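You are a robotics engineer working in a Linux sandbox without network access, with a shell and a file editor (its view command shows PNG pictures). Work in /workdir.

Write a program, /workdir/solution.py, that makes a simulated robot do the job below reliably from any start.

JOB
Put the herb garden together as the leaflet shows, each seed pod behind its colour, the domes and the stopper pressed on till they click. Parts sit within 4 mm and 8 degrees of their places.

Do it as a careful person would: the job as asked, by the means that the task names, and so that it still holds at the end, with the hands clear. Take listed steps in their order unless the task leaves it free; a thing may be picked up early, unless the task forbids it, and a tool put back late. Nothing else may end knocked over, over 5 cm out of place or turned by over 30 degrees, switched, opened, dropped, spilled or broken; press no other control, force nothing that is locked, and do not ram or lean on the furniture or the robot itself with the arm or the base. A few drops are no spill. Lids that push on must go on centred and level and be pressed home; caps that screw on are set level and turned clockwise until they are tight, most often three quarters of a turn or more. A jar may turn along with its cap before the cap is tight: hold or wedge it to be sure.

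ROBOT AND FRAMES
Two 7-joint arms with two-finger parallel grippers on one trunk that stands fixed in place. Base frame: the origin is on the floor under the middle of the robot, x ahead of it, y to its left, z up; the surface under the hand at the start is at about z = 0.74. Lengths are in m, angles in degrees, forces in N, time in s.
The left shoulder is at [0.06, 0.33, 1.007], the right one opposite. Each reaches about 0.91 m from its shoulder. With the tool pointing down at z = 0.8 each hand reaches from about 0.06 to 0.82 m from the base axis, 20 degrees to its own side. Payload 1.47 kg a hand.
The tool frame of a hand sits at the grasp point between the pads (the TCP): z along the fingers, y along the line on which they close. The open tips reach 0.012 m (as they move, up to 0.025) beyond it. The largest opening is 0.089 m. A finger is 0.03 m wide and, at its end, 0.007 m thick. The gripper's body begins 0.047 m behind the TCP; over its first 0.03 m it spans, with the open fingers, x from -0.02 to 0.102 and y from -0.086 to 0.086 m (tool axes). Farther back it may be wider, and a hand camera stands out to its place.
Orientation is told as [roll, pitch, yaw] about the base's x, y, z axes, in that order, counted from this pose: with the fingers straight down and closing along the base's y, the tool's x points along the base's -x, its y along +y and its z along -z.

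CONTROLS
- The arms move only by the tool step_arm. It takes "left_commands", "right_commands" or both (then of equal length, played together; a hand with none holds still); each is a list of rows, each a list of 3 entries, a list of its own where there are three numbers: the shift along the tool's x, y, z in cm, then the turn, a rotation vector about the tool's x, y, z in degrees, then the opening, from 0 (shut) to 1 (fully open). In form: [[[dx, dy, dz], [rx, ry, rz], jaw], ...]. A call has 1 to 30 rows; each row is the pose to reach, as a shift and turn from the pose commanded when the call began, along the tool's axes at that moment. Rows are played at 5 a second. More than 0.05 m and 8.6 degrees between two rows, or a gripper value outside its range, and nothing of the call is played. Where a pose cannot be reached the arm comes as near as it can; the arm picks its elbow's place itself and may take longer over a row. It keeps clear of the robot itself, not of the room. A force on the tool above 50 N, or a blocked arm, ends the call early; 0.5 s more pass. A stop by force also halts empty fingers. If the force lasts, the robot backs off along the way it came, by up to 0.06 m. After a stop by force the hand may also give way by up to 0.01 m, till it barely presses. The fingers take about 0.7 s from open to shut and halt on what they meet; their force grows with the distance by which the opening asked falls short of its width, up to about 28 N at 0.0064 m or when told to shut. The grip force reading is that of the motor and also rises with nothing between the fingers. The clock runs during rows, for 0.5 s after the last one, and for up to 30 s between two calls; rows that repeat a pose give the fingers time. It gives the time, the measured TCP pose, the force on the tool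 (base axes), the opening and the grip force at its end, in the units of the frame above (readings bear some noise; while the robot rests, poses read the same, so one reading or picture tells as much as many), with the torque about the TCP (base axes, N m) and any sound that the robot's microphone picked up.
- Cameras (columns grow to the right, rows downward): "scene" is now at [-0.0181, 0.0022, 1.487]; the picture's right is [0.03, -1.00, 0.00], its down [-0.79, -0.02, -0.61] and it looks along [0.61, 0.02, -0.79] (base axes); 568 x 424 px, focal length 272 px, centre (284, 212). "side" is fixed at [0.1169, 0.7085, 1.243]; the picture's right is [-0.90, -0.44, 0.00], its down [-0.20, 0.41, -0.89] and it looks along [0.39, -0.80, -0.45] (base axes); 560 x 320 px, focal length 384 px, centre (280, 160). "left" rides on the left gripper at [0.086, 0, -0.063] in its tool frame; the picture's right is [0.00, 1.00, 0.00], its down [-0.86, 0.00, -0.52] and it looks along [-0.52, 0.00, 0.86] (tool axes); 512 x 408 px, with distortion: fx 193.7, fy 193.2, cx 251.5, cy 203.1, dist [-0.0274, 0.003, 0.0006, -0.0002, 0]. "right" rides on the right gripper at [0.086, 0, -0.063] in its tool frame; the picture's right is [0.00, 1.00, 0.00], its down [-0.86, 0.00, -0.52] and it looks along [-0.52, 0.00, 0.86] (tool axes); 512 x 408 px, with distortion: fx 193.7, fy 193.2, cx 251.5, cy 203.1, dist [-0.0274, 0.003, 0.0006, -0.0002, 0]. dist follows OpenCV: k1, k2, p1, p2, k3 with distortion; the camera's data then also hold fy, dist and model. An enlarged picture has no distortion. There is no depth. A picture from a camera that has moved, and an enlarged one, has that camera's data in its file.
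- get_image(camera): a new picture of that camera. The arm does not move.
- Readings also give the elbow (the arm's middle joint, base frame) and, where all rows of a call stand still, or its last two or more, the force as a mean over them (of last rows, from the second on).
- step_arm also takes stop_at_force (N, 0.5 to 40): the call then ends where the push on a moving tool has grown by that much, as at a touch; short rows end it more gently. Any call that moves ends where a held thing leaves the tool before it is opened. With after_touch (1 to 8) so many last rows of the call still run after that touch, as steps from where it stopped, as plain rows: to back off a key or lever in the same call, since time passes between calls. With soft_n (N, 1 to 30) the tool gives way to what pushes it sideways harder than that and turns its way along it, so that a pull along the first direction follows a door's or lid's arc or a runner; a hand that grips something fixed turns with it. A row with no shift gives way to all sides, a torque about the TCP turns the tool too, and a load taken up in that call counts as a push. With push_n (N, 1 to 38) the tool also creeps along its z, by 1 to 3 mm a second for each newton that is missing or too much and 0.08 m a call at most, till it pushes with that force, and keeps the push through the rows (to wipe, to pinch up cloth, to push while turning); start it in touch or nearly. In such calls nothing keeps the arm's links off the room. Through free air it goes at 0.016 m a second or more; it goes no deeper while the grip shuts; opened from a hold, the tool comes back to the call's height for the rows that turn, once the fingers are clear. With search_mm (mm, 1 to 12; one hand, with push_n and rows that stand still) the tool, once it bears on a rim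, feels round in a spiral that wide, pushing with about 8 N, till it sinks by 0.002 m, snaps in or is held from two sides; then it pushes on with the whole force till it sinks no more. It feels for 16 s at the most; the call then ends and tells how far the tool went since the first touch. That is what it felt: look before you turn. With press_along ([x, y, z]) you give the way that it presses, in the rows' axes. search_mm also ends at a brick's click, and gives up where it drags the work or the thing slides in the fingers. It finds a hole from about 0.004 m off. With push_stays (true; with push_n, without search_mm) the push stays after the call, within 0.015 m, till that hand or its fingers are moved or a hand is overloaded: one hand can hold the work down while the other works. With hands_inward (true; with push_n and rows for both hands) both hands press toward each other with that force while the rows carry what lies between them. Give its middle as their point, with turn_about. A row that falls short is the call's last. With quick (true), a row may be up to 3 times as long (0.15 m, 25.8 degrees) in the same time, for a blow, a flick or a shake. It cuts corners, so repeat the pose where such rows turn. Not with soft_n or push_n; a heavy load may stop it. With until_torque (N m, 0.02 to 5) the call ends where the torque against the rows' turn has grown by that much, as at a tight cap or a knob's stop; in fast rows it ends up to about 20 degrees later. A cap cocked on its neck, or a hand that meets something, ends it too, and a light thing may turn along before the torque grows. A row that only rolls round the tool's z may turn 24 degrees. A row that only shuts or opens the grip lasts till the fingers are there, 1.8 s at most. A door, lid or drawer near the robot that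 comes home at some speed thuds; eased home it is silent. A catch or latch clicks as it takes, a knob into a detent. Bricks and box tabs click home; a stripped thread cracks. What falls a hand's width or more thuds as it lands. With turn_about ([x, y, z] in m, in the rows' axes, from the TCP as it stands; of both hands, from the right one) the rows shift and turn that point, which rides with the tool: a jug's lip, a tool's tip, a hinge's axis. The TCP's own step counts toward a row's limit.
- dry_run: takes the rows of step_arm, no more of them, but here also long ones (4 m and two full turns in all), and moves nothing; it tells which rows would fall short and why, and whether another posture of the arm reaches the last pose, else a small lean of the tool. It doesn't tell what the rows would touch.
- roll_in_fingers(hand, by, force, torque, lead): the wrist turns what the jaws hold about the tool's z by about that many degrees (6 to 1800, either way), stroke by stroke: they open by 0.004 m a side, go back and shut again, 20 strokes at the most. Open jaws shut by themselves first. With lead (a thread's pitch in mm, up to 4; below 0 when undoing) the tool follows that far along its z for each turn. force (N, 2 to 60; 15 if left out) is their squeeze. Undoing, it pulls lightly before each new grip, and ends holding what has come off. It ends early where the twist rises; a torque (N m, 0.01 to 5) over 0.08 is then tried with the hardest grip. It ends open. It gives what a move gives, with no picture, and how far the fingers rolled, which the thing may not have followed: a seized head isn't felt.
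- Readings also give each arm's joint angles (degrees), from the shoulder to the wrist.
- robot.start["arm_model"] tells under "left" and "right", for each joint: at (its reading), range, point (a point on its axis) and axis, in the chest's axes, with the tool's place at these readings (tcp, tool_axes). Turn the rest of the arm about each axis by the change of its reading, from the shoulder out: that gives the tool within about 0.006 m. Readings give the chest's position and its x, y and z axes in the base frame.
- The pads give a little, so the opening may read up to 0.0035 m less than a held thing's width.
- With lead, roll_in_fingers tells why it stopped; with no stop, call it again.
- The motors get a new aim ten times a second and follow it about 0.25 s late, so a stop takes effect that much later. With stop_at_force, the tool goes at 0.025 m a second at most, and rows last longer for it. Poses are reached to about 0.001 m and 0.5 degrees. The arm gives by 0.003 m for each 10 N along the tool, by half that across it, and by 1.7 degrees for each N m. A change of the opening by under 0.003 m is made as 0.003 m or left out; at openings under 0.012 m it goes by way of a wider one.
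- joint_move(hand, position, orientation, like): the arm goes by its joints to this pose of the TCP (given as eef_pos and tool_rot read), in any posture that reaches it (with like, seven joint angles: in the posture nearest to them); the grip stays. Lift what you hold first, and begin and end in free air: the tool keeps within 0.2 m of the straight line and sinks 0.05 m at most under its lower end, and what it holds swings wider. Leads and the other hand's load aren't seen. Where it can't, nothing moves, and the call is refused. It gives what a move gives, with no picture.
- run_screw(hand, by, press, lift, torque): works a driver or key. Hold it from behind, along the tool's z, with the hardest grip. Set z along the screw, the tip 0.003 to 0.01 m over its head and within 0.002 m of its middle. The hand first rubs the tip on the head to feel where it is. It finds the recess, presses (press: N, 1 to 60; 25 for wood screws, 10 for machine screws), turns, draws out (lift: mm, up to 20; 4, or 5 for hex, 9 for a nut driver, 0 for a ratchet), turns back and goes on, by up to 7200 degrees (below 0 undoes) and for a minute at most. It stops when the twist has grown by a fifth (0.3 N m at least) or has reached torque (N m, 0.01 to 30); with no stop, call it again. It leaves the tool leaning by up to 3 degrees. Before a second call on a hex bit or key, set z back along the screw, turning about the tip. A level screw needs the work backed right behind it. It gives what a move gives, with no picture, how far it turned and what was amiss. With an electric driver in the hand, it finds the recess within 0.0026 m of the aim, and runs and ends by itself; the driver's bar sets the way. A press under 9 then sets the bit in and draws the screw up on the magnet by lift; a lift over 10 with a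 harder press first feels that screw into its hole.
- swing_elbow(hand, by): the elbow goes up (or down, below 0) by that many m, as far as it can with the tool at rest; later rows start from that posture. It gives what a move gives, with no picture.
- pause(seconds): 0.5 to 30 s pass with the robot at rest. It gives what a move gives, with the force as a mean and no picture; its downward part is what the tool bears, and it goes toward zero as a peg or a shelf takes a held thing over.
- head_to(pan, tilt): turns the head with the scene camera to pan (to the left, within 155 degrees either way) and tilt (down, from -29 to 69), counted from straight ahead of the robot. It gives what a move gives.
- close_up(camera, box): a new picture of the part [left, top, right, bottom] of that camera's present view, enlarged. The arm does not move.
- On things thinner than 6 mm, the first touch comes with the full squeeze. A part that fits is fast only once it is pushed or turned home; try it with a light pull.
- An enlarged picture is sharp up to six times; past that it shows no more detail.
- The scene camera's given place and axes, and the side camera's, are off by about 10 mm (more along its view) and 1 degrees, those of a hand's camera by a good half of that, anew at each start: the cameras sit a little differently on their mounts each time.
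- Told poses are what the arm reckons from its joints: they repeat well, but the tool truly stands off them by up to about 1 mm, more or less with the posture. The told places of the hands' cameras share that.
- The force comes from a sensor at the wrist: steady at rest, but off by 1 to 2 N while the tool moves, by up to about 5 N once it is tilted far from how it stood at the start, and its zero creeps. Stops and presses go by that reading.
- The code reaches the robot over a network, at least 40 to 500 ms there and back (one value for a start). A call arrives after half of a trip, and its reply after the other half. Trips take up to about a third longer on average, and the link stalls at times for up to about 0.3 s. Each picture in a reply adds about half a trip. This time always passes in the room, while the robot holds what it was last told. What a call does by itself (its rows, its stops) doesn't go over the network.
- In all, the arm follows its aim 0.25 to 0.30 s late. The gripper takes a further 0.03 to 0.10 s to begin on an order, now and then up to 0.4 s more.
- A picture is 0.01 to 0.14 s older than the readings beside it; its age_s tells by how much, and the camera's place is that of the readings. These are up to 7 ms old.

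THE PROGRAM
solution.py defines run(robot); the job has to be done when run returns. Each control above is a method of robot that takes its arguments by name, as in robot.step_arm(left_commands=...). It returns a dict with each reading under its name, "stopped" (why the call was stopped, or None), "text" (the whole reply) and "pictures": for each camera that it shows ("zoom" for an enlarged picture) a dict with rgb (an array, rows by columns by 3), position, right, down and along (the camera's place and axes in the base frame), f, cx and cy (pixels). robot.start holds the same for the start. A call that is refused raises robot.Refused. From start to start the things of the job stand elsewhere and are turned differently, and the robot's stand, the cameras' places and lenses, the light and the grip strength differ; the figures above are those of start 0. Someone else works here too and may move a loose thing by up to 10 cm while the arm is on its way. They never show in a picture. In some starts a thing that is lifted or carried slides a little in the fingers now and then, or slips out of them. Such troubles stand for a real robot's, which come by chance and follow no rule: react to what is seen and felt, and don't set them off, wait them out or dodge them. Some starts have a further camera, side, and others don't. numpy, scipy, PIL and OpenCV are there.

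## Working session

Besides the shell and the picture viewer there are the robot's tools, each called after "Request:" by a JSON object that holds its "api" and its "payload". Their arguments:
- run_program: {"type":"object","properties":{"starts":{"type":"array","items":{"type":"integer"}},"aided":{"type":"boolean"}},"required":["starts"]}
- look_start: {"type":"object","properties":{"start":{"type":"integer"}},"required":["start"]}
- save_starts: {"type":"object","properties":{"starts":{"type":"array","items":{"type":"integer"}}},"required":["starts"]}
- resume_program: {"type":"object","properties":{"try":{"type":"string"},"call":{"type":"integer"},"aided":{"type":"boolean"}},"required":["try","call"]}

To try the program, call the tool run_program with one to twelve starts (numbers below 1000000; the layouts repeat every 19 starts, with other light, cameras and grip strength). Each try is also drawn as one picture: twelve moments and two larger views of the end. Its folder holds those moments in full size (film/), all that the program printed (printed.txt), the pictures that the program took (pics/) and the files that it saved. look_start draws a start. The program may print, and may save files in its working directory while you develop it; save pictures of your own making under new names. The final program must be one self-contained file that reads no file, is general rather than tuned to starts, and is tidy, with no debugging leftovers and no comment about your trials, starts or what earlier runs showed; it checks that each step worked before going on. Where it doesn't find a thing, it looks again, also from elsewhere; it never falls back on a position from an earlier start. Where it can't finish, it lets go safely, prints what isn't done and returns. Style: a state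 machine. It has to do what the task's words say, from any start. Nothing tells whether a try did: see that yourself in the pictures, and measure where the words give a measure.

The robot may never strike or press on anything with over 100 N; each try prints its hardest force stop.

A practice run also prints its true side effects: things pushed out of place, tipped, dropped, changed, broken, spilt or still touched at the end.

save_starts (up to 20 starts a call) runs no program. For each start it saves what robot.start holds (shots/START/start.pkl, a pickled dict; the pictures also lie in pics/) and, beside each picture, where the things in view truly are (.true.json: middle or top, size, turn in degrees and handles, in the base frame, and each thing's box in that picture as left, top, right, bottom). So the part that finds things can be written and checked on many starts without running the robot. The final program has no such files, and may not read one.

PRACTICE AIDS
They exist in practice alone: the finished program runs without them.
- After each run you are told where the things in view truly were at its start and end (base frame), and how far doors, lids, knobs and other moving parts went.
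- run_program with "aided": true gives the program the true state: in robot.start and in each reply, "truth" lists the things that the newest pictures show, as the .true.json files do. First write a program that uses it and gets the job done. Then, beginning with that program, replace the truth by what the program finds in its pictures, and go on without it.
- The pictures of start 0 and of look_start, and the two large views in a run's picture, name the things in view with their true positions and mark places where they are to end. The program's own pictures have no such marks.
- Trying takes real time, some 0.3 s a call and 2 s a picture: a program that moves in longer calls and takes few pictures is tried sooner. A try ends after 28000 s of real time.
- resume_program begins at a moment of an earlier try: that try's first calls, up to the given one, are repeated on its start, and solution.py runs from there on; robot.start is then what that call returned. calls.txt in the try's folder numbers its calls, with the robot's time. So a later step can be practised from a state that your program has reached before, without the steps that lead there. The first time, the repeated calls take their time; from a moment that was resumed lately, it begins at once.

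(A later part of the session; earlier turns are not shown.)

Request:
{"api": "run_program", "payload": {"starts": [140,141,144,145,148,149,150,151]}}

```text
start 140: the program ran to its end; ended at 654 s after 437 calls; force stops 0; side effects: none; picture: runs/048_start140/film.png
truly, at the start (base frame, m): herb garden tank middle [0.593, 0.018, 0.775], turned 178.0 degrees; filter cartridge middle [0.686, 0.397, 0.77], turned -96.0 degrees; grow deck middle [0.562, 0.276, 0.76], turned -6.0 degrees; net basket middle [0.461, 0.42, 0.766], turned -96.0 degrees; basil seed pod middle [0.441, -0.308, 0.772], turned -90.0 degrees; net basket middle [0.536, 0.412, 0.766], turned -96.0 degrees; chive seed pod middle [0.441, -0.183, 0.772], turned -90.0 degrees; net basket middle [0.612, 0.404, 0.766], turned -96.0 degrees; thyme seed pod middle [0.441, -0.245, 0.772], turned -90.0 degrees; lamp post middle [0.564, -0.389, 0.752], turned -90.0 degrees; grow lamp middle [0.593, -0.298, 0.761], turned -180.0 degrees; sprouting dome middle [0.685, -0.178, 0.761], turned -90.0 degrees; sprouting dome middle [0.608, -0.179, 0.761], turned -90.0 degrees; sprouting dome middle [0.518, -0.179, 0.761], turned -90.0 degrees; filler stopper middle [0.512, -0.335, 0.755], turned -90.0 degrees; brown parts tray middle [0.563, -0.277, 0.747], turned -90.0 degrees
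truly, at the end (base frame, m): herb garden tank middle [0.6, 0.018, 0.775], turned 177.0 degrees; filter cartridge middle [0.638, 0.007, 0.773], turned -100.0 degrees; grow deck middle [0.6, 0.031, 0.818], turned 177.0 degrees; net basket middle [0.6, 0.041, 0.804], turned -160.0 degrees; basil seed pod middle [0.675, 0.037, 0.814], turned -61.0 degrees; net basket middle [0.525, 0.044, 0.804], turned -130.0 degrees; chive seed pod middle [0.601, 0.04, 0.814], turned -63.0 degrees; net basket middle [0.675, 0.038, 0.804], turned -111.0 degrees; thyme seed pod middle [0.525, 0.044, 0.814], turned -63.0 degrees; lamp post middle [0.597, -0.041, 0.865], turned 177.0 degrees; grow lamp middle [0.6, 0.006, 0.948], turned 177.0 degrees; sprouting dome middle [0.6, 0.041, 0.834], turned -77.0 degrees; sprouting dome middle [0.525, 0.044, 0.834], turned -62.0 degrees; sprouting dome middle [0.675, 0.038, 0.834], turned -62.0 degrees; filler stopper middle [0.487, 0.005, 0.817], turned -122.0 degrees; brown parts tray middle [0.567, 0.331, 0.747], turned -96.0 degrees
The herb garden is put together.

start 141: the program ran to its end; ended at 666 s after 415 calls; force stops 0; side effects: none; picture: runs/048_start141/film.png
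truly, at the start (base frame, m): herb garden tank middle [0.559, -0.004, 0.775], turned 173.0 degrees; filter cartridge middle [0.643, 0.341, 0.77], turned -88.0 degrees; grow deck middle [0.536, 0.204, 0.76], turned 2.0 degrees; net basket middle [0.416, 0.333, 0.766], turned -88.0 degrees; basil seed pod middle [0.412, -0.446, 0.772], turned -82.0 degrees; net basket middle [0.492, 0.335, 0.766], turned -88.0 degrees; chive seed pod middle [0.395, -0.322, 0.772], turned -82.0 degrees; net basket middle [0.568, 0.338, 0.766], turned -88.0 degrees; thyme seed pod middle [0.404, -0.383, 0.772], turned -82.0 degrees; lamp post middle [0.544, -0.51, 0.752], turned -82.0 degrees; grow lamp middle [0.562, -0.416, 0.761], turned -172.0 degrees; sprouting dome middle [0.643, -0.277, 0.761], turned 104.0 degrees; sprouting dome middle [0.56, -0.296, 0.761], turned -82.0 degrees; sprouting dome middle [0.471, -0.308, 0.761], turned -82.0 degrees; filler stopper middle [0.485, -0.464, 0.755], turned -82.0 degrees; brown parts tray middle [0.529, -0.399, 0.747], turned -82.0 degrees
truly, at the end (base frame, m): herb garden tank middle [0.561, -0.006, 0.775], turned 173.0 degrees; filter cartridge middle [0.598, -0.019, 0.774], turned -4.0 degrees; grow deck middle [0.562, 0.007, 0.818], turned 173.0 degrees; net basket middle [0.489, 0.026, 0.804], turned -125.0 degrees; basil seed pod middle [0.636, 0.009, 0.814], turned 16.0 degrees; net basket middle [0.637, 0.008, 0.804], turned -142.0 degrees; chive seed pod middle [0.562, 0.017, 0.814], turned -119.0 degrees; net basket middle [0.563, 0.017, 0.804], turned -95.0 degrees; thyme seed pod middle [0.489, 0.026, 0.814], turned -29.0 degrees; lamp post middle [0.554, -0.064, 0.865], turned 173.0 degrees; grow lamp middle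 [0.559, -0.018, 0.948], turned 173.0 degrees; sprouting dome middle [0.637, 0.008, 0.834], turned 127.0 degrees; sprouting dome middle [0.563, 0.017, 0.834], turned -73.0 degrees; sprouting dome middle [0.489, 0.026, 0.834], turned -44.0 degrees; filler stopper middle [0.447, -0.01, 0.817], turned 31.0 degrees; brown parts tray middle [0.529, -0.399, 0.747], turned -82.0 degrees
The herb garden is put together.

start 144: the program ran to its end; ended at 770 s after 412 calls; force stops 0; side effects: none; picture: runs/048_start144/film.png
truly, at the start (base frame, m): herb garden tank middle [0.508, 0.042, 0.775], turned 142.0 degrees; filter cartridge middle [0.619, 0.428, 0.77], turned -88.0 degrees; grow deck middle [0.511, 0.292, 0.76], turned 2.0 degrees; net basket middle [0.392, 0.421, 0.766], turned -88.0 degrees; basil seed pod middle [0.406, -0.306, 0.772], turned -90.0 degrees; net basket middle [0.468, 0.424, 0.766], turned -88.0 degrees; chive seed pod middle [0.405, -0.181, 0.772], turned -90.0 degrees; net basket middle [0.544, 0.426, 0.766], turned -88.0 degrees; thyme seed pod middle [0.405, -0.243, 0.772], turned -90.0 degrees; lamp post middle [0.528, -0.388, 0.752], turned -90.0 degrees; grow lamp middle [0.558, -0.296, 0.761], turned -180.0 degrees; sprouting dome middle [0.649, -0.177, 0.761], turned -90.0 degrees; sprouting dome middle [0.572, -0.177, 0.761], turned -90.0 degrees; sprouting dome middle [0.463, -0.181, 0.761], turned -24.0 degrees; filler stopper middle [0.476, -0.334, 0.755], turned -90.0 degrees; brown parts tray middle [0.528, -0.276, 0.747], turned -90.0 degrees
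truly, at the end (base frame, m): herb garden tank middle [0.511, 0.045, 0.775], turned 141.0 degrees; filter cartridge middle [0.537, 0.014, 0.774], turned -30.0 degrees; grow deck middle [0.52, 0.055, 0.818], turned 142.0 degrees; net basket middle [0.468, 0.109, 0.804], turned -129.0 degrees; basil seed pod middle [0.586, 0.017, 0.814], turned -39.0 degrees; net basket middle [0.585, 0.016, 0.804], turned -129.0 degrees; chive seed pod middle [0.526, 0.062, 0.814], turned -100.0 degrees; net basket middle [0.526, 0.062, 0.804], turned -132.0 degrees; thyme seed pod middle [0.468, 0.109, 0.814], turned -53.0 degrees; lamp post middle [0.474, -0.001, 0.865], turned 141.0 degrees; grow lamp middle [0.503, 0.035, 0.948], turned 141.0 degrees; sprouting dome middle [0.468, 0.109, 0.834], turned -53.0 degrees; sprouting dome middle [0.526, 0.062, 0.834], turned -74.0 degrees; sprouting dome middle [0.585, 0.016, 0.834], turned -21.0 degrees; filler stopper middle [0.413, 0.1, 0.817], turned -7.0 degrees; brown parts tray middle [0.51, 0.347, 0.747], turned -88.0 degrees
filter: the part slipped out of the fingers
The herb garden is put together.

start 145: the program ran to its end; ended at 754 s after 468 calls; force stops 0; side effects: none; picture: runs/048_start145/film.png
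truly, at the start (base frame, m): herb garden tank middle [0.522, 0.006, 0.775], turned 9.0 degrees; filter cartridge middle [0.634, 0.384, 0.77], turned -87.0 degrees; grow deck middle [0.528, 0.246, 0.76], turned 3.0 degrees; net basket middle [0.407, 0.373, 0.766], turned -87.0 degrees; basil seed pod middle [0.384, -0.291, 0.772], turned -90.0 degrees; net basket middle [0.483, 0.377, 0.766], turned -87.0 degrees; chive seed pod middle [0.384, -0.166, 0.772], turned -90.0 degrees; net basket middle [0.559, 0.38, 0.766], turned -87.0 degrees; thyme seed pod middle [0.384, -0.228, 0.772], turned -90.0 degrees; lamp post middle [0.506, -0.373, 0.752], turned -90.0 degrees; grow lamp middle [0.536, -0.282, 0.761], turned 180.0 degrees; sprouting dome middle [0.628, -0.164, 0.761], turned -90.0 degrees; sprouting dome middle [0.551, -0.163, 0.761], turned -90.0 degrees; sprouting dome middle [0.461, -0.163, 0.761], turned -90.0 degrees; filler stopper middle [0.454, -0.319, 0.755], turned -90.0 degrees; brown parts tray middle [0.506, -0.261, 0.747], turned -90.0 degrees
truly, at the end (base frame, m): herb garden tank middle [0.53, 0.008, 0.775], turned 11.0 degrees; filter cartridge middle [0.493, 0.009, 0.773], turned -152.0 degrees; grow deck middle [0.532, -0.006, 0.818], turned 11.0 degrees; net basket middle [0.608, -0.002, 0.804], turned -104.0 degrees; basil seed pod middle [0.459, -0.028, 0.814], turned -64.0 degrees; net basket middle [0.459, -0.029, 0.804], turned -148.0 degrees; chive seed pod middle [0.532, -0.015, 0.814], turned -69.0 degrees; net basket middle [0.533, -0.015, 0.804], turned -127.0 degrees; thyme seed pod middle [0.608, -0.001, 0.814], turned -69.0 degrees; lamp post middle [0.519, 0.065, 0.865], turned -169.0 degrees; grow lamp middle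 [0.527, 0.02, 0.948], turned 11.0 degrees; sprouting dome middle [0.533, -0.015, 0.834], turned -66.0 degrees; sprouting dome middle [0.608, -0.002, 0.834], turned -80.0 degrees; sprouting dome middle [0.459, -0.029, 0.834], turned -79.0 degrees; filler stopper middle [0.636, 0.045, 0.817], turned -96.0 degrees; brown parts tray middle [0.526, 0.301, 0.747], turned -87.0 degrees
thyme basket: the part is not where it was
The herb garden is put together.

start 148: the program ran to its end; ended at 744 s after 426 calls; force stops 0; side effects: none; picture: runs/048_start148/film.png
truly, at the start (base frame, m): herb garden tank middle [0.602, -0.02, 0.775], turned 17.0 degrees; filter cartridge middle [0.682, 0.427, 0.77], turned -86.0 degrees; grow deck middle [0.579, 0.287, 0.76], turned 4.0 degrees; net basket middle [0.456, 0.413, 0.766], turned -86.0 degrees; basil seed pod middle [0.47, -0.329, 0.772], turned -88.0 degrees; net basket middle [0.532, 0.418, 0.766], turned -86.0 degrees; chive seed pod middle [0.466, -0.204, 0.772], turned -88.0 degrees; net basket middle [0.608, 0.422, 0.766], turned -86.0 degrees; thyme seed pod middle [0.468, -0.266, 0.772], turned -88.0 degrees; lamp post middle [0.595, -0.407, 0.752], turned -88.0 degrees; grow lamp middle [0.622, -0.315, 0.761], turned -178.0 degrees; sprouting dome middle [0.728, -0.21, 0.761], turned 76.0 degrees; sprouting dome middle [0.614, -0.191, 0.761], turned -115.0 degrees; sprouting dome middle [0.528, -0.218, 0.761], turned 78.0 degrees; filler stopper middle [0.541, -0.355, 0.755], turned -88.0 degrees; brown parts tray middle [0.576, 0.342, 0.747], turned -86.0 degrees
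truly, at the end (base frame, m): herb garden tank middle [0.609, -0.016, 0.775], turned 17.0 degrees; filter cartridge middle [0.571, -0.019, 0.773], turned -160.0 degrees; grow deck middle [0.612, -0.029, 0.818], turned 17.0 degrees; net basket middle [0.543, -0.061, 0.804], turned -162.0 degrees; basil seed pod middle [0.542, -0.06, 0.814], turned -72.0 degrees; net basket middle [0.614, -0.039, 0.804], turned -147.0 degrees; chive seed pod middle [0.614, -0.038, 0.814], turned -72.0 degrees; net basket middle [0.686, -0.016, 0.804], turned -132.0 degrees; thyme seed pod middle [0.685, -0.016, 0.814], turned -71.0 degrees; lamp post middle [0.592, 0.04, 0.865], turned -163.0 degrees; grow lamp middle [0.606, -0.004, 0.948], turned 17.0 degrees; sprouting dome middle [0.686, -0.016, 0.834], turned 78.0 degrees; sprouting dome middle [0.614, -0.039, 0.834], turned -98.0 degrees; sprouting dome middle [0.543, -0.061, 0.834], turned 95.0 degrees; filler stopper middle [0.71, 0.034, 0.817], turned -101.0 degrees; brown parts tray middle [0.576, 0.342, 0.747], turned -86.0 degrees
The herb garden is put together.

start 149: the program ran to its end; ended at 668 s after 432 calls; force stops 0; side effects: none; picture: runs/048_start149/film.png
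truly, at the start (base frame, m): herb garden tank middle [0.531, 0.058, 0.775], turned -174.0 degrees; filter cartridge middle [0.635, 0.401, 0.77], turned -88.0 degrees; grow deck middle [0.529, 0.264, 0.76], turned 2.0 degrees; net basket middle [0.409, 0.393, 0.766], turned -88.0 degrees; basil seed pod middle [0.385, -0.299, 0.772], turned -92.0 degrees; net basket middle [0.485, 0.396, 0.766], turned -88.0 degrees; chive seed pod middle [0.389, -0.174, 0.772], turned -92.0 degrees; net basket middle [0.561, 0.398, 0.766], turned -88.0 degrees; thyme seed pod middle [0.387, -0.236, 0.772], turned -92.0 degrees; lamp post middle [0.504, -0.386, 0.752], turned -92.0 degrees; grow lamp middle [0.537, -0.295, 0.761], turned 178.0 degrees; sprouting dome middle [0.633, -0.18, 0.761], turned -92.0 degrees; sprouting dome middle [0.556, -0.177, 0.761], turned -92.0 degrees; sprouting dome middle [0.466, -0.174, 0.761], turned -92.0 degrees; filler stopper middle [0.454, -0.33, 0.755], turned -92.0 degrees; brown parts tray middle [0.507, -0.274, 0.747], turned -92.0 degrees
truly, at the end (base frame, m): herb garden tank middle [0.539, 0.058, 0.775], turned -175.0 degrees; filter cartridge middle [0.577, 0.053, 0.773], turned -129.0 degrees; grow deck middle [0.537, 0.071, 0.818], turned -175.0 degrees; net basket middle [0.461, 0.074, 0.804], turned -131.0 degrees; basil seed pod middle [0.61, 0.088, 0.814], turned -102.0 degrees; net basket middle [0.61, 0.088, 0.804], turned -174.0 degrees; chive seed pod middle [0.536, 0.08, 0.814], turned -72.0 degrees; net basket middle [0.536, 0.081, 0.804], turned -126.0 degrees; thyme seed pod middle [0.46, 0.074, 0.814], turned -56.0 degrees; lamp post middle [0.544, 0.0, 0.865], turned -175.0 degrees; grow lamp middle [0.54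, 0.046, 0.948], turned -175.0 degrees; sprouting dome middle [0.536, 0.081, 0.834], turned -56.0 degrees; sprouting dome middle [0.461, 0.074, 0.834], turned -71.0 degrees; sprouting dome middle [0.61, 0.088, 0.834], turned -71.0 degrees; filler stopper middle [0.428, 0.03, 0.817], turned -119.0 degrees; brown parts tray middle [0.526, 0.319, 0.747], turned -88.0 degrees
The herb garden is put together.

start 150: the program ran to its end; ended at 691 s after 441 calls; force stops 0; side effects: none; picture: runs/048_start150/film.png
truly, at the start (base frame, m): herb garden tank middle [0.528, 0.089, 0.775], turned 2.0 degrees; filter cartridge middle [0.643, 0.46, 0.77], turned -91.0 degrees; grow deck middle [0.529, 0.33, 0.76], turned -1.0 degrees; net basket middle [0.416, 0.465, 0.766], turned -91.0 degrees; basil seed pod middle [0.41, -0.255, 0.772], turned -90.0 degrees; net basket middle [0.492, 0.463, 0.766], turned -91.0 degrees; chive seed pod middle [0.41, -0.13, 0.772], turned -90.0 degrees; net basket middle [0.568, 0.462, 0.766], turned -91.0 degrees; thyme seed pod middle [0.41, -0.192, 0.772], turned -90.0 degrees; lamp post middle [0.532, -0.337, 0.752], turned -90.0 degrees; grow lamp middle [0.562, -0.246, 0.761], turned 180.0 degrees; sprouting dome middle [0.654, -0.127, 0.761], turned -90.0 degrees; sprouting dome middle [0.587, -0.114, 0.761], turned -148.0 degrees; sprouting dome middle [0.487, -0.127, 0.761], turned -90.0 degrees; filler stopper middle [0.48, -0.283, 0.755], turned -90.0 degrees; brown parts tray middle [0.532, -0.225, 0.747], turned -90.0 degrees
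truly, at the end (base frame, m): herb garden tank middle [0.535, 0.09, 0.775], turned 3.0 degrees; filter cartridge middle [0.498, 0.096, 0.774], turned -163.0 degrees; grow deck middle [0.535, 0.076, 0.818], turned 3.0 degrees; net basket middle [0.61, 0.071, 0.804], turned -134.0 degrees; basil seed pod middle [0.461, 0.062, 0.814], turned -57.0 degrees; net basket middle [0.535, 0.066, 0.804], turned -149.0 degrees; chive seed pod middle [0.534, 0.066, 0.814], turned -73.0 degrees; net basket middle [0.461, 0.061, 0.804], turned -167.0 degrees; thyme seed pod middle [0.61, 0.07, 0.814], turned -60.0 degrees; lamp post middle [0.531, 0.149, 0.865], turned -177.0 degrees; grow lamp middle [0.534, 0.102, 0.948], turned 3.0 degrees; sprouting dome middle [0.61, 0.071, 0.834], turned -107.0 degrees; sprouting dome middle [0.535, 0.066, 0.834], turned -86.0 degrees; sprouting dome middle [0.461, 0.061, 0.834], turned -71.0 degrees; filler stopper middle [0.645, 0.113, 0.817], turned -133.0 degrees; brown parts tray middle [0.53, 0.385, 0.747], turned -91.0 degrees
The herb garden is put together.

start 151: the program ran to its end; ended at 641 s after 429 calls; force stops 0; side effects: none; picture: runs/048_start151/film.png
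truly, at the start (base frame, m): herb garden tank middle [0.52, 0.059, 0.775], turned -1.0 degrees; filter cartridge middle [0.649, 0.422, 0.77], turned -91.0 degrees; grow deck middle [0.535, 0.291, 0.76], turned -1.0 degrees; net basket middle [0.422, 0.426, 0.766], turned -91.0 degrees; basil seed pod middle [0.41, -0.255, 0.772], turned -90.0 degrees; net basket middle [0.498, 0.424, 0.766], turned -91.0 degrees; chive seed pod middle [0.41, -0.13, 0.772], turned -90.0 degrees; net basket middle [0.574, 0.423, 0.766], turned -91.0 degrees; thyme seed pod middle [0.41, -0.192, 0.772], turned -90.0 degrees; lamp post middle [0.532, -0.337, 0.752], turned -90.0 degrees; grow lamp middle [0.562, -0.246, 0.761], turned -180.0 degrees; sprouting dome middle [0.654, -0.127, 0.761], turned -90.0 degrees; sprouting dome middle [0.582, -0.114, 0.761], turned -45.0 degrees; sprouting dome middle [0.487, -0.127, 0.761], turned -90.0 degrees; filler stopper middle [0.48, -0.283, 0.755], turned -90.0 degrees; brown parts tray middle [0.536, 0.346, 0.747], turned -91.0 degrees
truly, at the end (base frame, m): herb garden tank middle [0.528, 0.059, 0.775], turned 0.0 degrees; filter cartridge middle [0.491, 0.067, 0.773], turned -166.0 degrees; grow deck middle [0.527, 0.044, 0.818], turned 0.0 degrees; net basket middle [0.602, 0.033, 0.804], turned -136.0 degrees; basil seed pod middle [0.451, 0.035, 0.814], turned -60.0 degrees; net basket middle [0.451, 0.035, 0.804], turned 176.0 degrees; chive seed pod middle [0.527, 0.033, 0.814], turned -76.0 degrees; net basket middle [0.527, 0.034, 0.804], turned -135.0 degrees; thyme seed pod middle [0.602, 0.032, 0.814], turned -61.0 degrees; lamp post middle [0.529, 0.117, 0.865], turned 180.0 degrees; grow lamp middle [0.529, 0.071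, 0.948], turned 0.0 degrees; sprouting dome middle [0.527, 0.034, 0.834], turned -46.0 degrees; sprouting dome middle [0.602, 0.033, 0.834], turned -31.0 degrees; sprouting dome middle [0.451, 0.035, 0.834], turned -76.0 degrees; filler stopper middle [0.639, 0.075, 0.817], turned 14.0 degrees; brown parts tray middle [0.536, 0.346, 0.747], turned -91.0 degrees
The herb garden is put together.
```

```bash
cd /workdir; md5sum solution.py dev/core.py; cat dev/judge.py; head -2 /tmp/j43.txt
```

```text
3948f6fd1f1348817fea37c8e0677f90  solution.py
3948f6fd1f1348817fea37c8e0677f90  dev/core.py
"""judge.py FILE: rows 'start tank(x y yaw) filter(x y z) deck(x y z yaw) baskets*3(x y z) basil chive thyme post(x y z yaw) lamp(x y z yaw) domes*3 stopper' in mm"""
import sys,numpy as np
for line in open(sys.argv[1]):
    if not line.strip(): continue
    parts=[np.array(p.split(),float) for p in line.split(';')]
    n=int(parts[0][0]); tank,filt,deck,b1,basil,b2,chive,b3,thyme,post,lamp,d1,d2,d3,stop=parts[1:]
    a=np.radians(tank[3]); R=np.array([[np.cos(a),-np.sin(a)],[np.sin(a),np.cos(a)]]); o=tank[:2]-R@[0,13.7]
    loc=lambda p:np.append(R.T@(p[:2]-o),p[2])
    holes=[(-75,-10),(0,-10),(75,-10)]
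    e={'filter':loc(filt)-(-37.5,22.5,773),'deck':loc(deck)-(0,0,817.5),'post':loc(post)-(0,73,865),'lamp':loc(lamp)-(0,73-45.5,948),'stopper':loc(stop)-(112,31,817)}
    for k,p,h in zip(('basil','chive','thyme'),(basil,chive,thyme),holes): e[k]=loc(p)-(*h,814)
    for k,ps,z in (('basket',(b1,b2,b3),804),('dome',(d1,d2,d3),834)):
        for i,(p,h) in enumerate(zip(sorted(map(loc,ps),key=lambda p:p[0]),holes)): e[k+str(i)]=p-(*h,z)
    w=max(e,key=lambda k:np.linalg.norm(e[k])); yaw=[float((p[3]-tank[3]+m/2)%m-m/2) for p,m in ((deck,360),(post,180),(lamp,360))]
    print(n,'worst',w,e[w].round(1),'%.1f mm'%np.linalg.norm(e[w]),'lamp',e['lamp'].round(1),'yaws',yaw)
    if len(sys.argv)>2: print('   ',*[f'{k}{e[k][:2].round(1)}' for k in ('filter','deck','post','stopper','basket1','chive','dome1')])
131;531 93 775 3;493 99 773;531 79 818 3;607 72 804;455 65 814;530 68 804;530 68 814;455 65 804;607 72 814;528 151 865 -177;530 105 948 3;607 72 834;530 68 834;455 65 834;641 115 817
132;529 59 775 0;492 67 773;528 45 818 -1;602 34 804;453 37 814;528 36 804;528 36 814;452 37 804;602 34 814;529 118 865 180;529 71 948 0;528 36 834;602 34 834;452 37 834;640 75 817
```

```bash
cd /workdir/dev; cat > /tmp/j48.txt <<'E'
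140;600 18 775 177;638 7 773;600 31 818 177;600 41 804;675 37 814;525 44 804;601 40 814;675 38 804;525 44 814;597 -41 865 177;600 6 948 177;600 41 834;525 44 834;675 38 834;487 5 817
141;561 -6 775 173;598 -19 774;562 7 818 173;489 26 804;636 9 814;637 8 804;562 17 814;563 17 804;489 26 814;554 -64 865 173;559 -18 948 173;637 8 834;563 17 834;489 26 834;447 -10 817
144;511 45 775 141;537 14 774;520 55 818 142;468 109 804;586 17 814;585 16 804;526 62 814;526 62 804;468 109 814;474 -1 865 141;503 35 948 141;468 109 834;526 62 834;585 16 834;413 100 817
145;530 8 775 11;493 9 773;532 -6 818 11;608 -2 804;459 -28 814;459 -29 804;532 -15 814;533 -15 804;608 -1 814;519 65 865 -169;527 20 948 11;533 -15 834;608 -2 834;459 -29 834;636 45 817
148;609 -16 775 17;571 -19 773;612 -29 818 17;543 -61 804;542 -60 814;614 -39 804;614 -38 814;686 -16 804;685 -16 814;592 40 865 -163;606 -4 948 17;686 -16 834;614 -39 834;543 -61 834;710 34 817
149;539 58 775 -175;577 53 773;537 71 818 -175;461 74 804;610 88 814;610 88 804;536 80 814;536 81 804;460 74 814;544 0 865 -175;540 46 948 -175;536 81 834;461 74 834;610 88 834;428 30 817
150;535 90 775 3;498 96 774;535 76 818 3;610 71 804;461 62 814;535 66 804;534 66 814;461 61 804;610 70 814;531 149 865 -177;534 102 948 3;610 71 834;535 66 834;461 61 834;645 113 817
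151;528 59 775 0;491 67 773;527 44 818 0;602 33 804;451 35 814;527 33 804;527 33 814;527 34 804;602 32 814;529 117 865 180;529 71 948 0;527 34 834;602 33 834;451 35 834;639 75 817
E
sed -i 's/^151;\(.*\);451 35 814;527 33 804;/151;\1;451 35 814;451 35 804;/' /tmp/j48.txt; python3 judge.py /tmp/j48.txt; grep -n "" ../runs/048_start144/calls.txt | sed -n 60,100p | cut -c1-140
```

```text
140 worst thyme [1.3 1.7 0. ] 2.1 mm lamp [-0.6 -1.8  0. ] yaws [0.0, 0.0, 0.0]
141 worst basil [ 2.4 -0.3  0. ] 2.4 mm lamp [ 0.5 -1.6  0. ] yaws [0.0, 0.0, 0.0]
144 worst filter [-2.2 -1.1  1. ] 2.7 mm lamp [-0.1 -1.   0. ] yaws [1.0, 0.0, 0.0]
145 worst chive [-2.4  0.7  0. ] 2.5 mm lamp [-0.7 -1.4  0. ] yaws [0.0, 0.0, 0.0]
148 worst thyme [-2.3  1.5  0. ] 2.8 mm lamp [ 0.6 -1.4  0. ] yaws [0.0, 0.0, 0.0]
149 worst thyme [2.3 0.9 0. ] 2.5 mm lamp [ 0.  -1.8  0. ] yaws [0.0, 0.0, 0.0]
150 worst chive [-2.3 -0.2  0. ] 2.3 mm lamp [-0.4 -1.8  0. ] yaws [0.0, 0.0, 0.0]
151 worst thyme [-1.  -3.3  0. ] 3.4 mm lamp [ 1.  -1.8  0. ] yaws [0.0, 0.0, 0.0]
60:60 114.5 s close_up
61:61 147.7 s joint_move
62:62 150.5 s step_arm
63:63 150.9 s close_up
64:64 152.4 s step_arm
65:65 156.8 s step_arm
66:66 157.1 s close_up
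67:67 159.2 s step_arm
68:68 161.2 s step_arm
69:69 162.5 s step_arm
70:70 164.3 s step_arm
71:71 167.5 s joint_move
72:72 169.2 s step_arm
73:73 169.6 s close_up
74:74 171.1 s step_arm
75:75 171.9 s step_arm
76:76 173.6 s step_arm
77:77 175.5 s step_arm
78:78 175.9 s close_up
79:79 178.5 s step_arm
80:80 180.1 s step_arm
81:81 181.9 s step_arm
82:82 184.9 s step_arm
83:83 187.6 s step_arm
84:84 188.7 s step_arm
85:85 190.5 s step_arm
86:86 190.8 s close_up
87:87 194.8 s joint_move
88:88 196.5 s step_arm
89:89 196.9 s close_up
90:90 198.5 s step_arm
91:91 201.8 s step_arm
92:92 202.2 s close_up
93:93 204.5 s step_arm
94:94 206.5 s step_arm
95:95 207.8 s step_arm
96:96 209.6 s step_arm
97:97 214.0 s joint_move
98:98 215.5 s step_arm
99:99 215.9 s close_up
100:100 217.7 s step_arm
```

View /workdir/runs/048_start144/film.png

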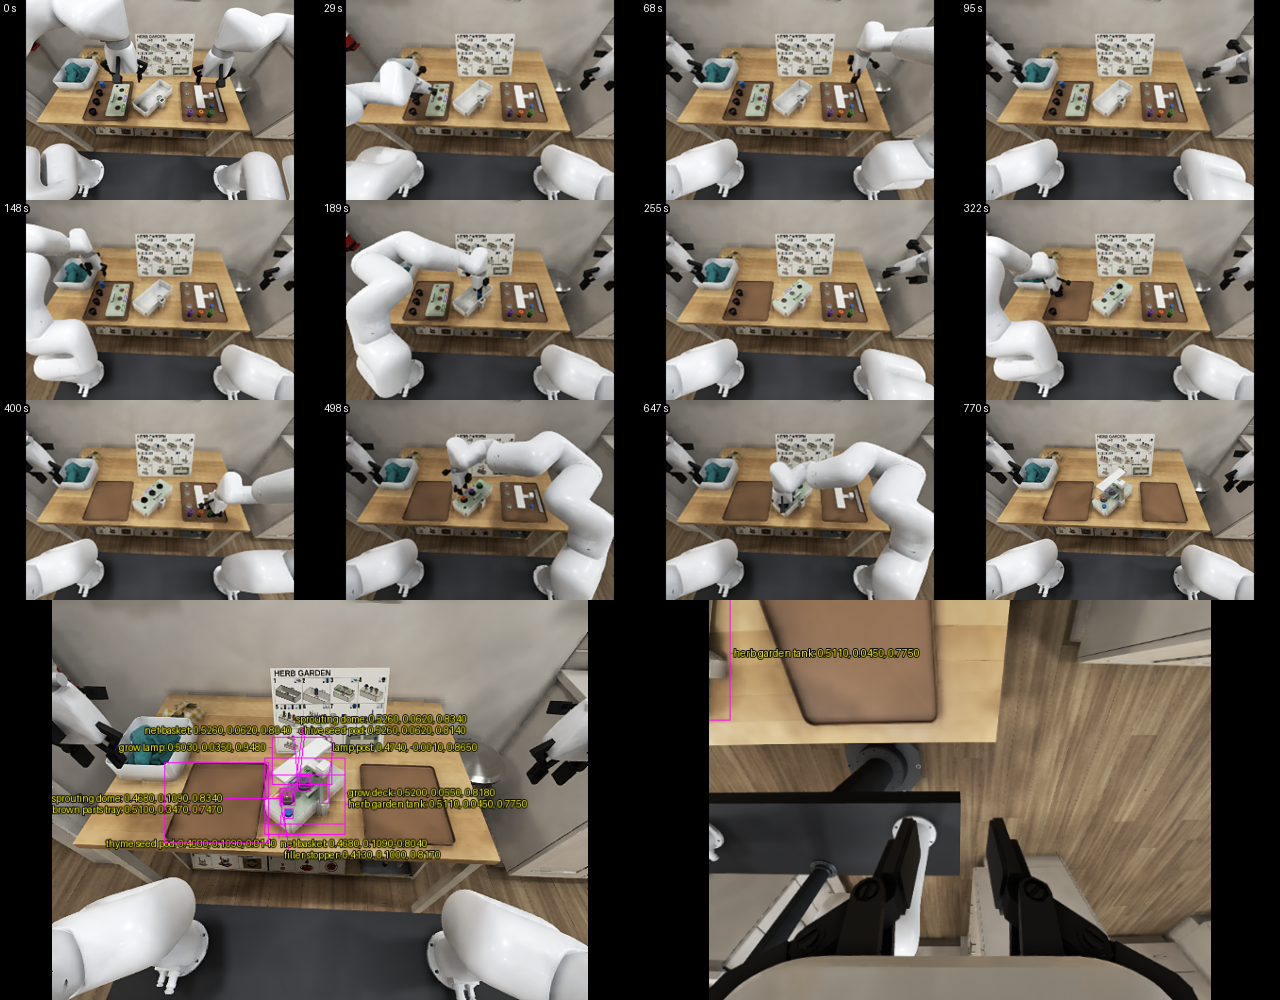

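Request:
{"api": "run_program", "payload": {"starts": [152,153,154,155,156,157,158,159]}}

```text
start 152: the program ran to its end; ended at 782 s after 444 calls; force stops 0; side effects: none; picture: runs/049_start152/film.png
truly, at the start (base frame, m): herb garden tank middle [0.582, -0.07, 0.775], turned -90.0 degrees; filter cartridge middle [0.623, 0.33, 0.77], turned -87.0 degrees; grow deck middle [0.519, 0.191, 0.76], turned 3.0 degrees; net basket middle [0.396, 0.317, 0.766], turned -87.0 degrees; basil seed pod middle [0.388, -0.4, 0.772], turned -91.0 degrees; net basket middle [0.472, 0.321, 0.766], turned -87.0 degrees; chive seed pod middle [0.389, -0.275, 0.772], turned -91.0 degrees; net basket middle [0.548, 0.326, 0.766], turned -87.0 degrees; thyme seed pod middle [0.388, -0.337, 0.772], turned -91.0 degrees; lamp post middle [0.509, -0.484, 0.752], turned -91.0 degrees; grow lamp middle [0.54, -0.393, 0.761], turned 179.0 degrees; sprouting dome middle [0.633, -0.275, 0.761], turned -91.0 degrees; sprouting dome middle [0.556, -0.274, 0.761], turned -91.0 degrees; sprouting dome middle [0.466, -0.273, 0.761], turned -91.0 degrees; filler stopper middle [0.457, -0.429, 0.755], turned -91.0 degrees; brown parts tray middle [0.51, -0.372, 0.747], turned -91.0 degrees
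truly, at the end (base frame, m): herb garden tank middle [0.591, -0.067, 0.775], turned -89.0 degrees; filter cartridge middle [0.599, -0.03, 0.773], turned 109.0 degrees; grow deck middle [0.577, -0.067, 0.818], turned -90.0 degrees; net basket middle [0.567, -0.143, 0.804], turned -24.0 degrees; basil seed pod middle [0.565, 0.008, 0.814], turned -29.0 degrees; net basket middle [0.566, 0.007, 0.804], turned -119.0 degrees; chive seed pod middle [0.566, -0.067, 0.814], turned -77.0 degrees; net basket middle [0.566, -0.067, 0.804], turned -103.0 degrees; thyme seed pod middle [0.567, -0.143, 0.814], turned -75.0 degrees; lamp post middle [0.65, -0.067, 0.865], turned -89.0 degrees; grow lamp middle [0.603, -0.068, 0.948], turned -89.0 degrees; sprouting dome middle [0.566, -0.067, 0.834], turned -74.0 degrees; sprouting dome middle [0.567, -0.143, 0.834], turned -75.0 degrees; sprouting dome middle [0.566, 0.007, 0.834], turned -60.0 degrees; filler stopper middle [0.609, -0.179, 0.817], turned -60.0 degrees; brown parts tray middle [0.51, -0.372, 0.747], turned -91.0 degrees
The herb garden is put together.

start 153: the program ran to its end; ended at 663 s after 428 calls; force stops 0; side effects: none; picture: runs/049_start153/film.png
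truly, at the start (base frame, m): herb garden tank middle [0.504, 0.152, 0.775], turned 22.0 degrees; filter cartridge middle [0.649, 0.527, 0.77], turned -88.0 degrees; grow deck middle [0.541, 0.39, 0.76], turned 2.0 degrees; net basket middle [0.422, 0.519, 0.766], turned -88.0 degrees; basil seed pod middle [0.411, -0.224, 0.772], turned -85.0 degrees; net basket middle [0.498, 0.522, 0.766], turned -88.0 degrees; chive seed pod middle [0.4, -0.099, 0.772], turned -85.0 degrees; net basket middle [0.574, 0.524, 0.766], turned -88.0 degrees; thyme seed pod middle [0.406, -0.161, 0.772], turned -85.0 degrees; lamp post middle [0.54, -0.294, 0.752], turned -85.0 degrees; grow lamp middle [0.562, -0.201, 0.761], turned -175.0 degrees; sprouting dome middle [0.643, -0.074, 0.761], turned -85.0 degrees; sprouting dome middle [0.566, -0.081, 0.761], turned -85.0 degrees; sprouting dome middle [0.476, -0.089, 0.761], turned -85.0 degrees; filler stopper middle [0.483, -0.245, 0.755], turned -85.0 degrees; brown parts tray middle [0.53, -0.183, 0.747], turned -85.0 degrees
truly, at the end (base frame, m): herb garden tank middle [0.509, 0.151, 0.775], turned 22.0 degrees; filter cartridge middle [0.472, 0.144, 0.773], turned -156.0 degrees; grow deck middle [0.514, 0.138, 0.818], turned 23.0 degrees; net basket middle [0.448, 0.099, 0.804], turned -157.0 degrees; basil seed pod middle [0.448, 0.1, 0.814], turned -76.0 degrees; net basket middle [0.517, 0.129, 0.804], turned -143.0 degrees; chive seed pod middle [0.518, 0.128, 0.814], turned -62.0 degrees; net basket middle [0.586, 0.157, 0.804], turned -95.0 degrees; thyme seed pod middle [0.586, 0.157, 0.814], turned -47.0 degrees; lamp post middle [0.487, 0.205, 0.865], turned -158.0 degrees; grow lamp middle [0.505, 0.162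, 0.948], turned 22.0 degrees; sprouting dome middle [0.586, 0.157, 0.834], turned -62.0 degrees; sprouting dome middle [0.517, 0.129, 0.834], turned -62.0 degrees; sprouting dome middle [0.448, 0.099, 0.834], turned -63.0 degrees; filler stopper middle [0.606, 0.209, 0.817], turned -107.0 degrees; brown parts tray middle [0.539, 0.445, 0.747], turned -88.0 degrees
The herb garden is put together.

start 154: the program ran to its end; ended at 762 s after 458 calls; force stops 0; side effects: none; picture: runs/049_start154/film.png
truly, at the start (base frame, m): herb garden tank middle [0.529, 0.104, 0.775], turned 166.0 degrees; filter cartridge middle [0.633, 0.459, 0.77], turned -94.0 degrees; grow deck middle [0.512, 0.334, 0.76], turned -4.0 degrees; net basket middle [0.406, 0.475, 0.766], turned -94.0 degrees; basil seed pod middle [0.409, -0.255, 0.772], turned -90.0 degrees; net basket middle [0.482, 0.469, 0.766], turned -94.0 degrees; chive seed pod middle [0.41, -0.13, 0.772], turned -90.0 degrees; net basket middle [0.558, 0.464, 0.766], turned -94.0 degrees; thyme seed pod middle [0.41, -0.192, 0.772], turned -90.0 degrees; lamp post middle [0.531, -0.337, 0.752], turned -90.0 degrees; grow lamp middle [0.561, -0.246, 0.761], turned 180.0 degrees; sprouting dome middle [0.654, -0.127, 0.761], turned -90.0 degrees; sprouting dome middle [0.577, -0.127, 0.761], turned -90.0 degrees; sprouting dome middle [0.499, -0.138, 0.761], turned -22.0 degrees; filler stopper middle [0.479, -0.283, 0.755], turned -90.0 degrees; brown parts tray middle [0.515, 0.389, 0.747], turned -94.0 degrees
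truly, at the end (base frame, m): herb garden tank middle [0.535, 0.103, 0.775], turned 165.0 degrees; filter cartridge middle [0.57, 0.085, 0.773], turned -125.0 degrees; grow deck middle [0.539, 0.116, 0.818], turned 166.0 degrees; net basket middle [0.468, 0.144, 0.804], turned -138.0 degrees; basil seed pod middle [0.614, 0.107, 0.814], turned -59.0 degrees; net basket middle [0.541, 0.125, 0.804], turned -170.0 degrees; chive seed pod middle [0.541, 0.124, 0.814], turned -90.0 degrees; net basket middle [0.615, 0.106, 0.804], turned -106.0 degrees; thyme seed pod middle [0.469, 0.144, 0.814], turned -59.0 degrees; lamp post middle [0.52, 0.046, 0.865], turned 165.0 degrees; grow lamp middle [0.532, 0.091, 0.948], turned 165.0 degrees; sprouting dome middle [0.468, 0.144, 0.834], turned -60.0 degrees; sprouting dome middle [0.541, 0.125, 0.834], turned -75.0 degrees; sprouting dome middle [0.615, 0.106, 0.834], turned 9.0 degrees; filler stopper middle [0.423, 0.113, 0.817], turned -119.0 degrees; brown parts tray middle [0.515, 0.389, 0.747], turned -94.0 degrees
filter: the fingers met something on their way down
The herb garden is put together.

start 155: the program ran to its end; ended at 745 s after 416 calls; force stops 0; side effects: none; picture: runs/049_start155/film.png
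truly, at the start (base frame, m): herb garden tank middle [0.513, 0.099, 0.775], turned 178.0 degrees; filter cartridge middle [0.653, 0.459, 0.77], turned -92.0 degrees; grow deck middle [0.536, 0.331, 0.76], turned -2.0 degrees; net basket middle [0.426, 0.468, 0.766], turned -92.0 degrees; basil seed pod middle [0.418, -0.25, 0.772], turned -82.0 degrees; net basket middle [0.502, 0.465, 0.766], turned -92.0 degrees; chive seed pod middle [0.4, -0.126, 0.772], turned -82.0 degrees; net basket middle [0.578, 0.462, 0.766], turned -92.0 degrees; thyme seed pod middle [0.409, -0.188, 0.772], turned -82.0 degrees; lamp post middle [0.551, -0.313, 0.752], turned -82.0 degrees; grow lamp middle [0.567, -0.219, 0.761], turned -172.0 degrees; sprouting dome middle [0.641, -0.088, 0.761], turned -82.0 degrees; sprouting dome middle [0.565, -0.099, 0.761], turned -82.0 degrees; sprouting dome middle [0.461, -0.107, 0.761], turned -167.0 degrees; filler stopper middle [0.491, -0.268, 0.755], turned -82.0 degrees; brown parts tray middle [0.535, -0.203, 0.747], turned -82.0 degrees
truly, at the end (base frame, m): herb garden tank middle [0.522, 0.095, 0.775], turned 178.0 degrees; filter cartridge middle [0.56, 0.085, 0.774], turned -95.0 degrees; grow deck middle [0.521, 0.108, 0.818], turned 178.0 degrees; net basket middle [0.521, 0.118, 0.804], turned -162.0 degrees; basil seed pod middle [0.595, 0.116, 0.814], turned -37.0 degrees; net basket middle [0.446, 0.12, 0.804], turned -141.0 degrees; chive seed pod middle [0.522, 0.118, 0.814], turned -71.0 degrees; net basket middle [0.596, 0.116, 0.804], turned -65.0 degrees; thyme seed pod middle [0.445, 0.121, 0.814], turned -55.0 degrees; lamp post middle [0.52, 0.036, 0.865], turned 178.0 degrees; grow lamp middle [0.521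, 0.082, 0.948], turned 178.0 degrees; sprouting dome middle [0.446, 0.12, 0.834], turned -54.0 degrees; sprouting dome middle [0.521, 0.118, 0.834], turned -69.0 degrees; sprouting dome middle [0.596, 0.116, 0.834], turned -139.0 degrees; filler stopper middle [0.408, 0.08, 0.817], turned -98.0 degrees; brown parts tray middle [0.538, 0.386, 0.747], turned -92.0 degrees
The herb garden is put together.

start 156: the program ran to its end; ended at 688 s after 440 calls; force stops 0; side effects: none; picture: runs/049_start156/film.png
truly, at the start (base frame, m): herb garden tank middle [0.55, 0.078, 0.775], turned -3.0 degrees; filter cartridge middle [0.667, 0.444, 0.77], turned -89.0 degrees; grow deck middle [0.558, 0.308, 0.76], turned 1.0 degrees; net basket middle [0.44, 0.439, 0.766], turned -89.0 degrees; basil seed pod middle [0.434, -0.293, 0.772], turned -90.0 degrees; net basket middle [0.516, 0.441, 0.766], turned -89.0 degrees; chive seed pod middle [0.433, -0.168, 0.772], turned -90.0 degrees; net basket middle [0.592, 0.442, 0.766], turned -89.0 degrees; thyme seed pod middle [0.433, -0.23, 0.772], turned -90.0 degrees; lamp post middle [0.556, -0.374, 0.752], turned -90.0 degrees; grow lamp middle [0.586, -0.282, 0.761], turned -180.0 degrees; sprouting dome middle [0.677, -0.163, 0.761], turned -90.0 degrees; sprouting dome middle [0.6, -0.163, 0.761], turned -90.0 degrees; sprouting dome middle [0.521, -0.153, 0.761], turned 39.0 degrees; filler stopper middle [0.504, -0.32, 0.755], turned -90.0 degrees; brown parts tray middle [0.557, 0.363, 0.747], turned -89.0 degrees
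truly, at the end (base frame, m): herb garden tank middle [0.553, 0.082, 0.775], turned -2.0 degrees; filter cartridge middle [0.517, 0.091, 0.773], turned 180.0 degrees; grow deck middle [0.553, 0.068, 0.818], turned -3.0 degrees; net basket middle [0.476, 0.061, 0.804], turned -175.0 degrees; basil seed pod middle [0.477, 0.062, 0.814], turned -93.0 degrees; net basket middle [0.551, 0.058, 0.804], turned -168.0 degrees; chive seed pod middle [0.551, 0.058, 0.814], turned -77.0 degrees; net basket middle [0.627, 0.053, 0.804], turned -137.0 degrees; thyme seed pod middle [0.628, 0.054, 0.814], turned -108.0 degrees; lamp post middle [0.556, 0.14, 0.865], turned 178.0 degrees; grow lamp middle [0.555, 0.094, 0.948], turned -2.0 degrees; sprouting dome middle [0.627, 0.053, 0.834], turned -89.0 degrees; sprouting dome middle [0.551, 0.058, 0.834], turned -62.0 degrees; sprouting dome middle [0.476, 0.061, 0.834], turned 66.0 degrees; filler stopper middle [0.666, 0.094, 0.817], turned -107.0 degrees; brown parts tray middle [0.557, 0.363, 0.747], turned -89.0 degrees
thyme dome: the part is not where it was
The herb garden is put together.

start 157: the program ran to its end; ended at 716 s after 458 calls; force stops 0; side effects: none; picture: runs/049_start157/film.png
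truly, at the start (base frame, m): herb garden tank middle [0.534, 0.027, 0.775], turned -38.0 degrees; filter cartridge middle [0.637, 0.425, 0.77], turned -89.0 degrees; grow deck middle [0.526, 0.291, 0.76], turned 1.0 degrees; net basket middle [0.41, 0.423, 0.766], turned -89.0 degrees; basil seed pod middle [0.41, -0.305, 0.772], turned -90.0 degrees; net basket middle [0.486, 0.424, 0.766], turned -89.0 degrees; chive seed pod middle [0.41, -0.18, 0.772], turned -90.0 degrees; net basket middle [0.562, 0.425, 0.766], turned -89.0 degrees; thyme seed pod middle [0.41, -0.242, 0.772], turned -90.0 degrees; lamp post middle [0.532, -0.387, 0.752], turned -90.0 degrees; grow lamp middle [0.562, -0.296, 0.761], turned 180.0 degrees; sprouting dome middle [0.654, -0.177, 0.761], turned -90.0 degrees; sprouting dome middle [0.58, -0.168, 0.761], turned -54.0 degrees; sprouting dome middle [0.487, -0.177, 0.761], turned -90.0 degrees; filler stopper middle [0.48, -0.333, 0.755], turned -90.0 degrees; brown parts tray middle [0.525, 0.346, 0.747], turned -89.0 degrees
truly, at the end (base frame, m): herb garden tank middle [0.541, 0.029, 0.775], turned -38.0 degrees; filter cartridge middle [0.517, 0.058, 0.773], turned 143.0 degrees; grow deck middle [0.532, 0.018, 0.818], turned -38.0 degrees; net basket middle [0.585, -0.036, 0.804], turned -143.0 degrees; basil seed pod middle [0.466, 0.055, 0.814], turned -52.0 degrees; net basket middle [0.466, 0.055, 0.804], turned -125.0 degrees; chive seed pod middle [0.525, 0.011, 0.814], turned -98.0 degrees; net basket middle [0.525, 0.01, 0.804], turned -128.0 degrees; thyme seed pod middle [0.584, -0.035, 0.814], turned -68.0 degrees; lamp post middle [0.577, 0.075, 0.865], turned 142.0 degrees; grow lamp middle [0.549,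 0.038, 0.948], turned -38.0 degrees; sprouting dome middle [0.466, 0.055, 0.834], turned -67.0 degrees; sprouting dome middle [0.525, 0.01, 0.834], turned -32.0 degrees; sprouting dome middle [0.585, -0.036, 0.834], turned -67.0 degrees; filler stopper middle [0.64, -0.026, 0.817], turned -9.0 degrees; brown parts tray middle [0.525, 0.346, 0.747], turned -89.0 degrees
thyme dome: no hand can take the part to its place
The herb garden is put together.

start 158: the program ran to its end; ended at 840 s after 439 calls; force stops 0; side effects: none; picture: runs/049_start158/film.png
truly, at the start (base frame, m): herb garden tank middle [0.546, -0.108, 0.775], turned -12.0 degrees; filter cartridge middle [0.634, 0.275, 0.77], turned -90.0 degrees; grow deck middle [0.521, 0.143, 0.76], turned 0.0 degrees; net basket middle [0.407, 0.276, 0.766], turned -90.0 degrees; basil seed pod middle [0.387, -0.413, 0.772], turned -88.0 degrees; net basket middle [0.483, 0.276, 0.766], turned -90.0 degrees; chive seed pod middle [0.383, -0.288, 0.772], turned -88.0 degrees; net basket middle [0.559, 0.275, 0.766], turned -90.0 degrees; thyme seed pod middle [0.385, -0.35, 0.772], turned -88.0 degrees; lamp post middle [0.511, -0.492, 0.752], turned -88.0 degrees; grow lamp middle [0.538, -0.4, 0.761], turned -178.0 degrees; sprouting dome middle [0.627, -0.278, 0.761], turned -88.0 degrees; sprouting dome middle [0.55, -0.28, 0.761], turned -88.0 degrees; sprouting dome middle [0.46, -0.283, 0.761], turned -88.0 degrees; filler stopper middle [0.458, -0.439, 0.755], turned -88.0 degrees; brown parts tray middle [0.508, -0.38, 0.747], turned -88.0 degrees
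truly, at the end (base frame, m): herb garden tank middle [0.558, -0.107, 0.775], turned -11.0 degrees; filter cartridge middle [0.524, -0.092, 0.773], turned -146.0 degrees; grow deck middle [0.555, -0.12, 0.818], turned -11.0 degrees; net basket middle [0.626, -0.145, 0.804], turned -130.0 degrees; basil seed pod middle [0.479, -0.115, 0.814], turned -39.0 degrees; net basket middle [0.552, -0.13, 0.804], turned -147.0 degrees; chive seed pod middle [0.552, -0.129, 0.814], turned -10.0 degrees; net basket middle [0.479, -0.115, 0.804], turned 177.0 degrees; thyme seed pod middle [0.625, -0.144, 0.814], turned -40.0 degrees; lamp post middle [0.569, -0.049, 0.865], turned -11.0 degrees; grow lamp middle [0.561, -0.095, 0.948], turned -11.0 degrees; sprouting dome middle [0.626, -0.145, 0.834], turned -84.0 degrees; sprouting dome middle [0.552, -0.13, 0.834], turned -66.0 degrees; sprouting dome middle [0.479, -0.115, 0.834], turned -69.0 degrees; filler stopper middle [0.671, -0.111, 0.817], turned -99.0 degrees; brown parts tray middle [0.508, -0.38, 0.747], turned -88.0 degrees
The herb garden is put together.

start 159: the program ran to its end; ended at 748 s after 502 calls; force stops 0; side effects: none; picture: runs/049_start159/film.png
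truly, at the start (base frame, m): herb garden tank middle [0.593, 0.018, 0.775], turned 178.0 degrees; filter cartridge middle [0.686, 0.397, 0.77], turned -96.0 degrees; grow deck middle [0.562, 0.276, 0.76], turned -6.0 degrees; net basket middle [0.461, 0.42, 0.766], turned -96.0 degrees; basil seed pod middle [0.441, -0.308, 0.772], turned -90.0 degrees; net basket middle [0.536, 0.412, 0.766], turned -96.0 degrees; chive seed pod middle [0.441, -0.183, 0.772], turned -90.0 degrees; net basket middle [0.612, 0.404, 0.766], turned -96.0 degrees; thyme seed pod middle [0.441, -0.245, 0.772], turned -90.0 degrees; lamp post middle [0.564, -0.389, 0.752], turned -90.0 degrees; grow lamp middle [0.593, -0.298, 0.761], turned -180.0 degrees; sprouting dome middle [0.685, -0.178, 0.761], turned -90.0 degrees; sprouting dome middle [0.608, -0.179, 0.761], turned -90.0 degrees; sprouting dome middle [0.518, -0.179, 0.761], turned -90.0 degrees; filler stopper middle [0.512, -0.335, 0.755], turned -90.0 degrees; brown parts tray middle [0.563, -0.277, 0.747], turned -90.0 degrees
truly, at the end (base frame, m): herb garden tank middle [0.596, 0.115, 0.775], turned 175.0 degrees; filter cartridge middle [0.633, 0.103, 0.773], turned -130.0 degrees; grow deck middle [0.597, 0.129, 0.818], turned 175.0 degrees; net basket middle [0.598, 0.14, 0.804], turned -163.0 degrees; basil seed pod middle [0.673, 0.134, 0.814], turned -84.0 degrees; net basket middle [0.523, 0.146, 0.804], turned -133.0 degrees; chive seed pod middle [0.598, 0.141, 0.814], turned -72.0 degrees; net basket middle [0.673, 0.133, 0.804], turned -132.0 degrees; thyme seed pod middle [0.523, 0.147, 0.814], turned -74.0 degrees; lamp post middle [0.591, 0.057, 0.865], turned 175.0 degrees; grow lamp middle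 [0.595, 0.103, 0.948], turned 175.0 degrees; sprouting dome middle [0.598, 0.14, 0.834], turned -66.0 degrees; sprouting dome middle [0.523, 0.146, 0.834], turned -66.0 degrees; sprouting dome middle [0.673, 0.133, 0.834], turned -65.0 degrees; filler stopper middle [0.483, 0.109, 0.817], turned -125.0 degrees; brown parts tray middle [0.567, 0.332, 0.747], turned -95.0 degrees
deck: the part sits askew
lamp: the post is not where it was
lamp: the post is not where it was
The herb garden is put together.
```

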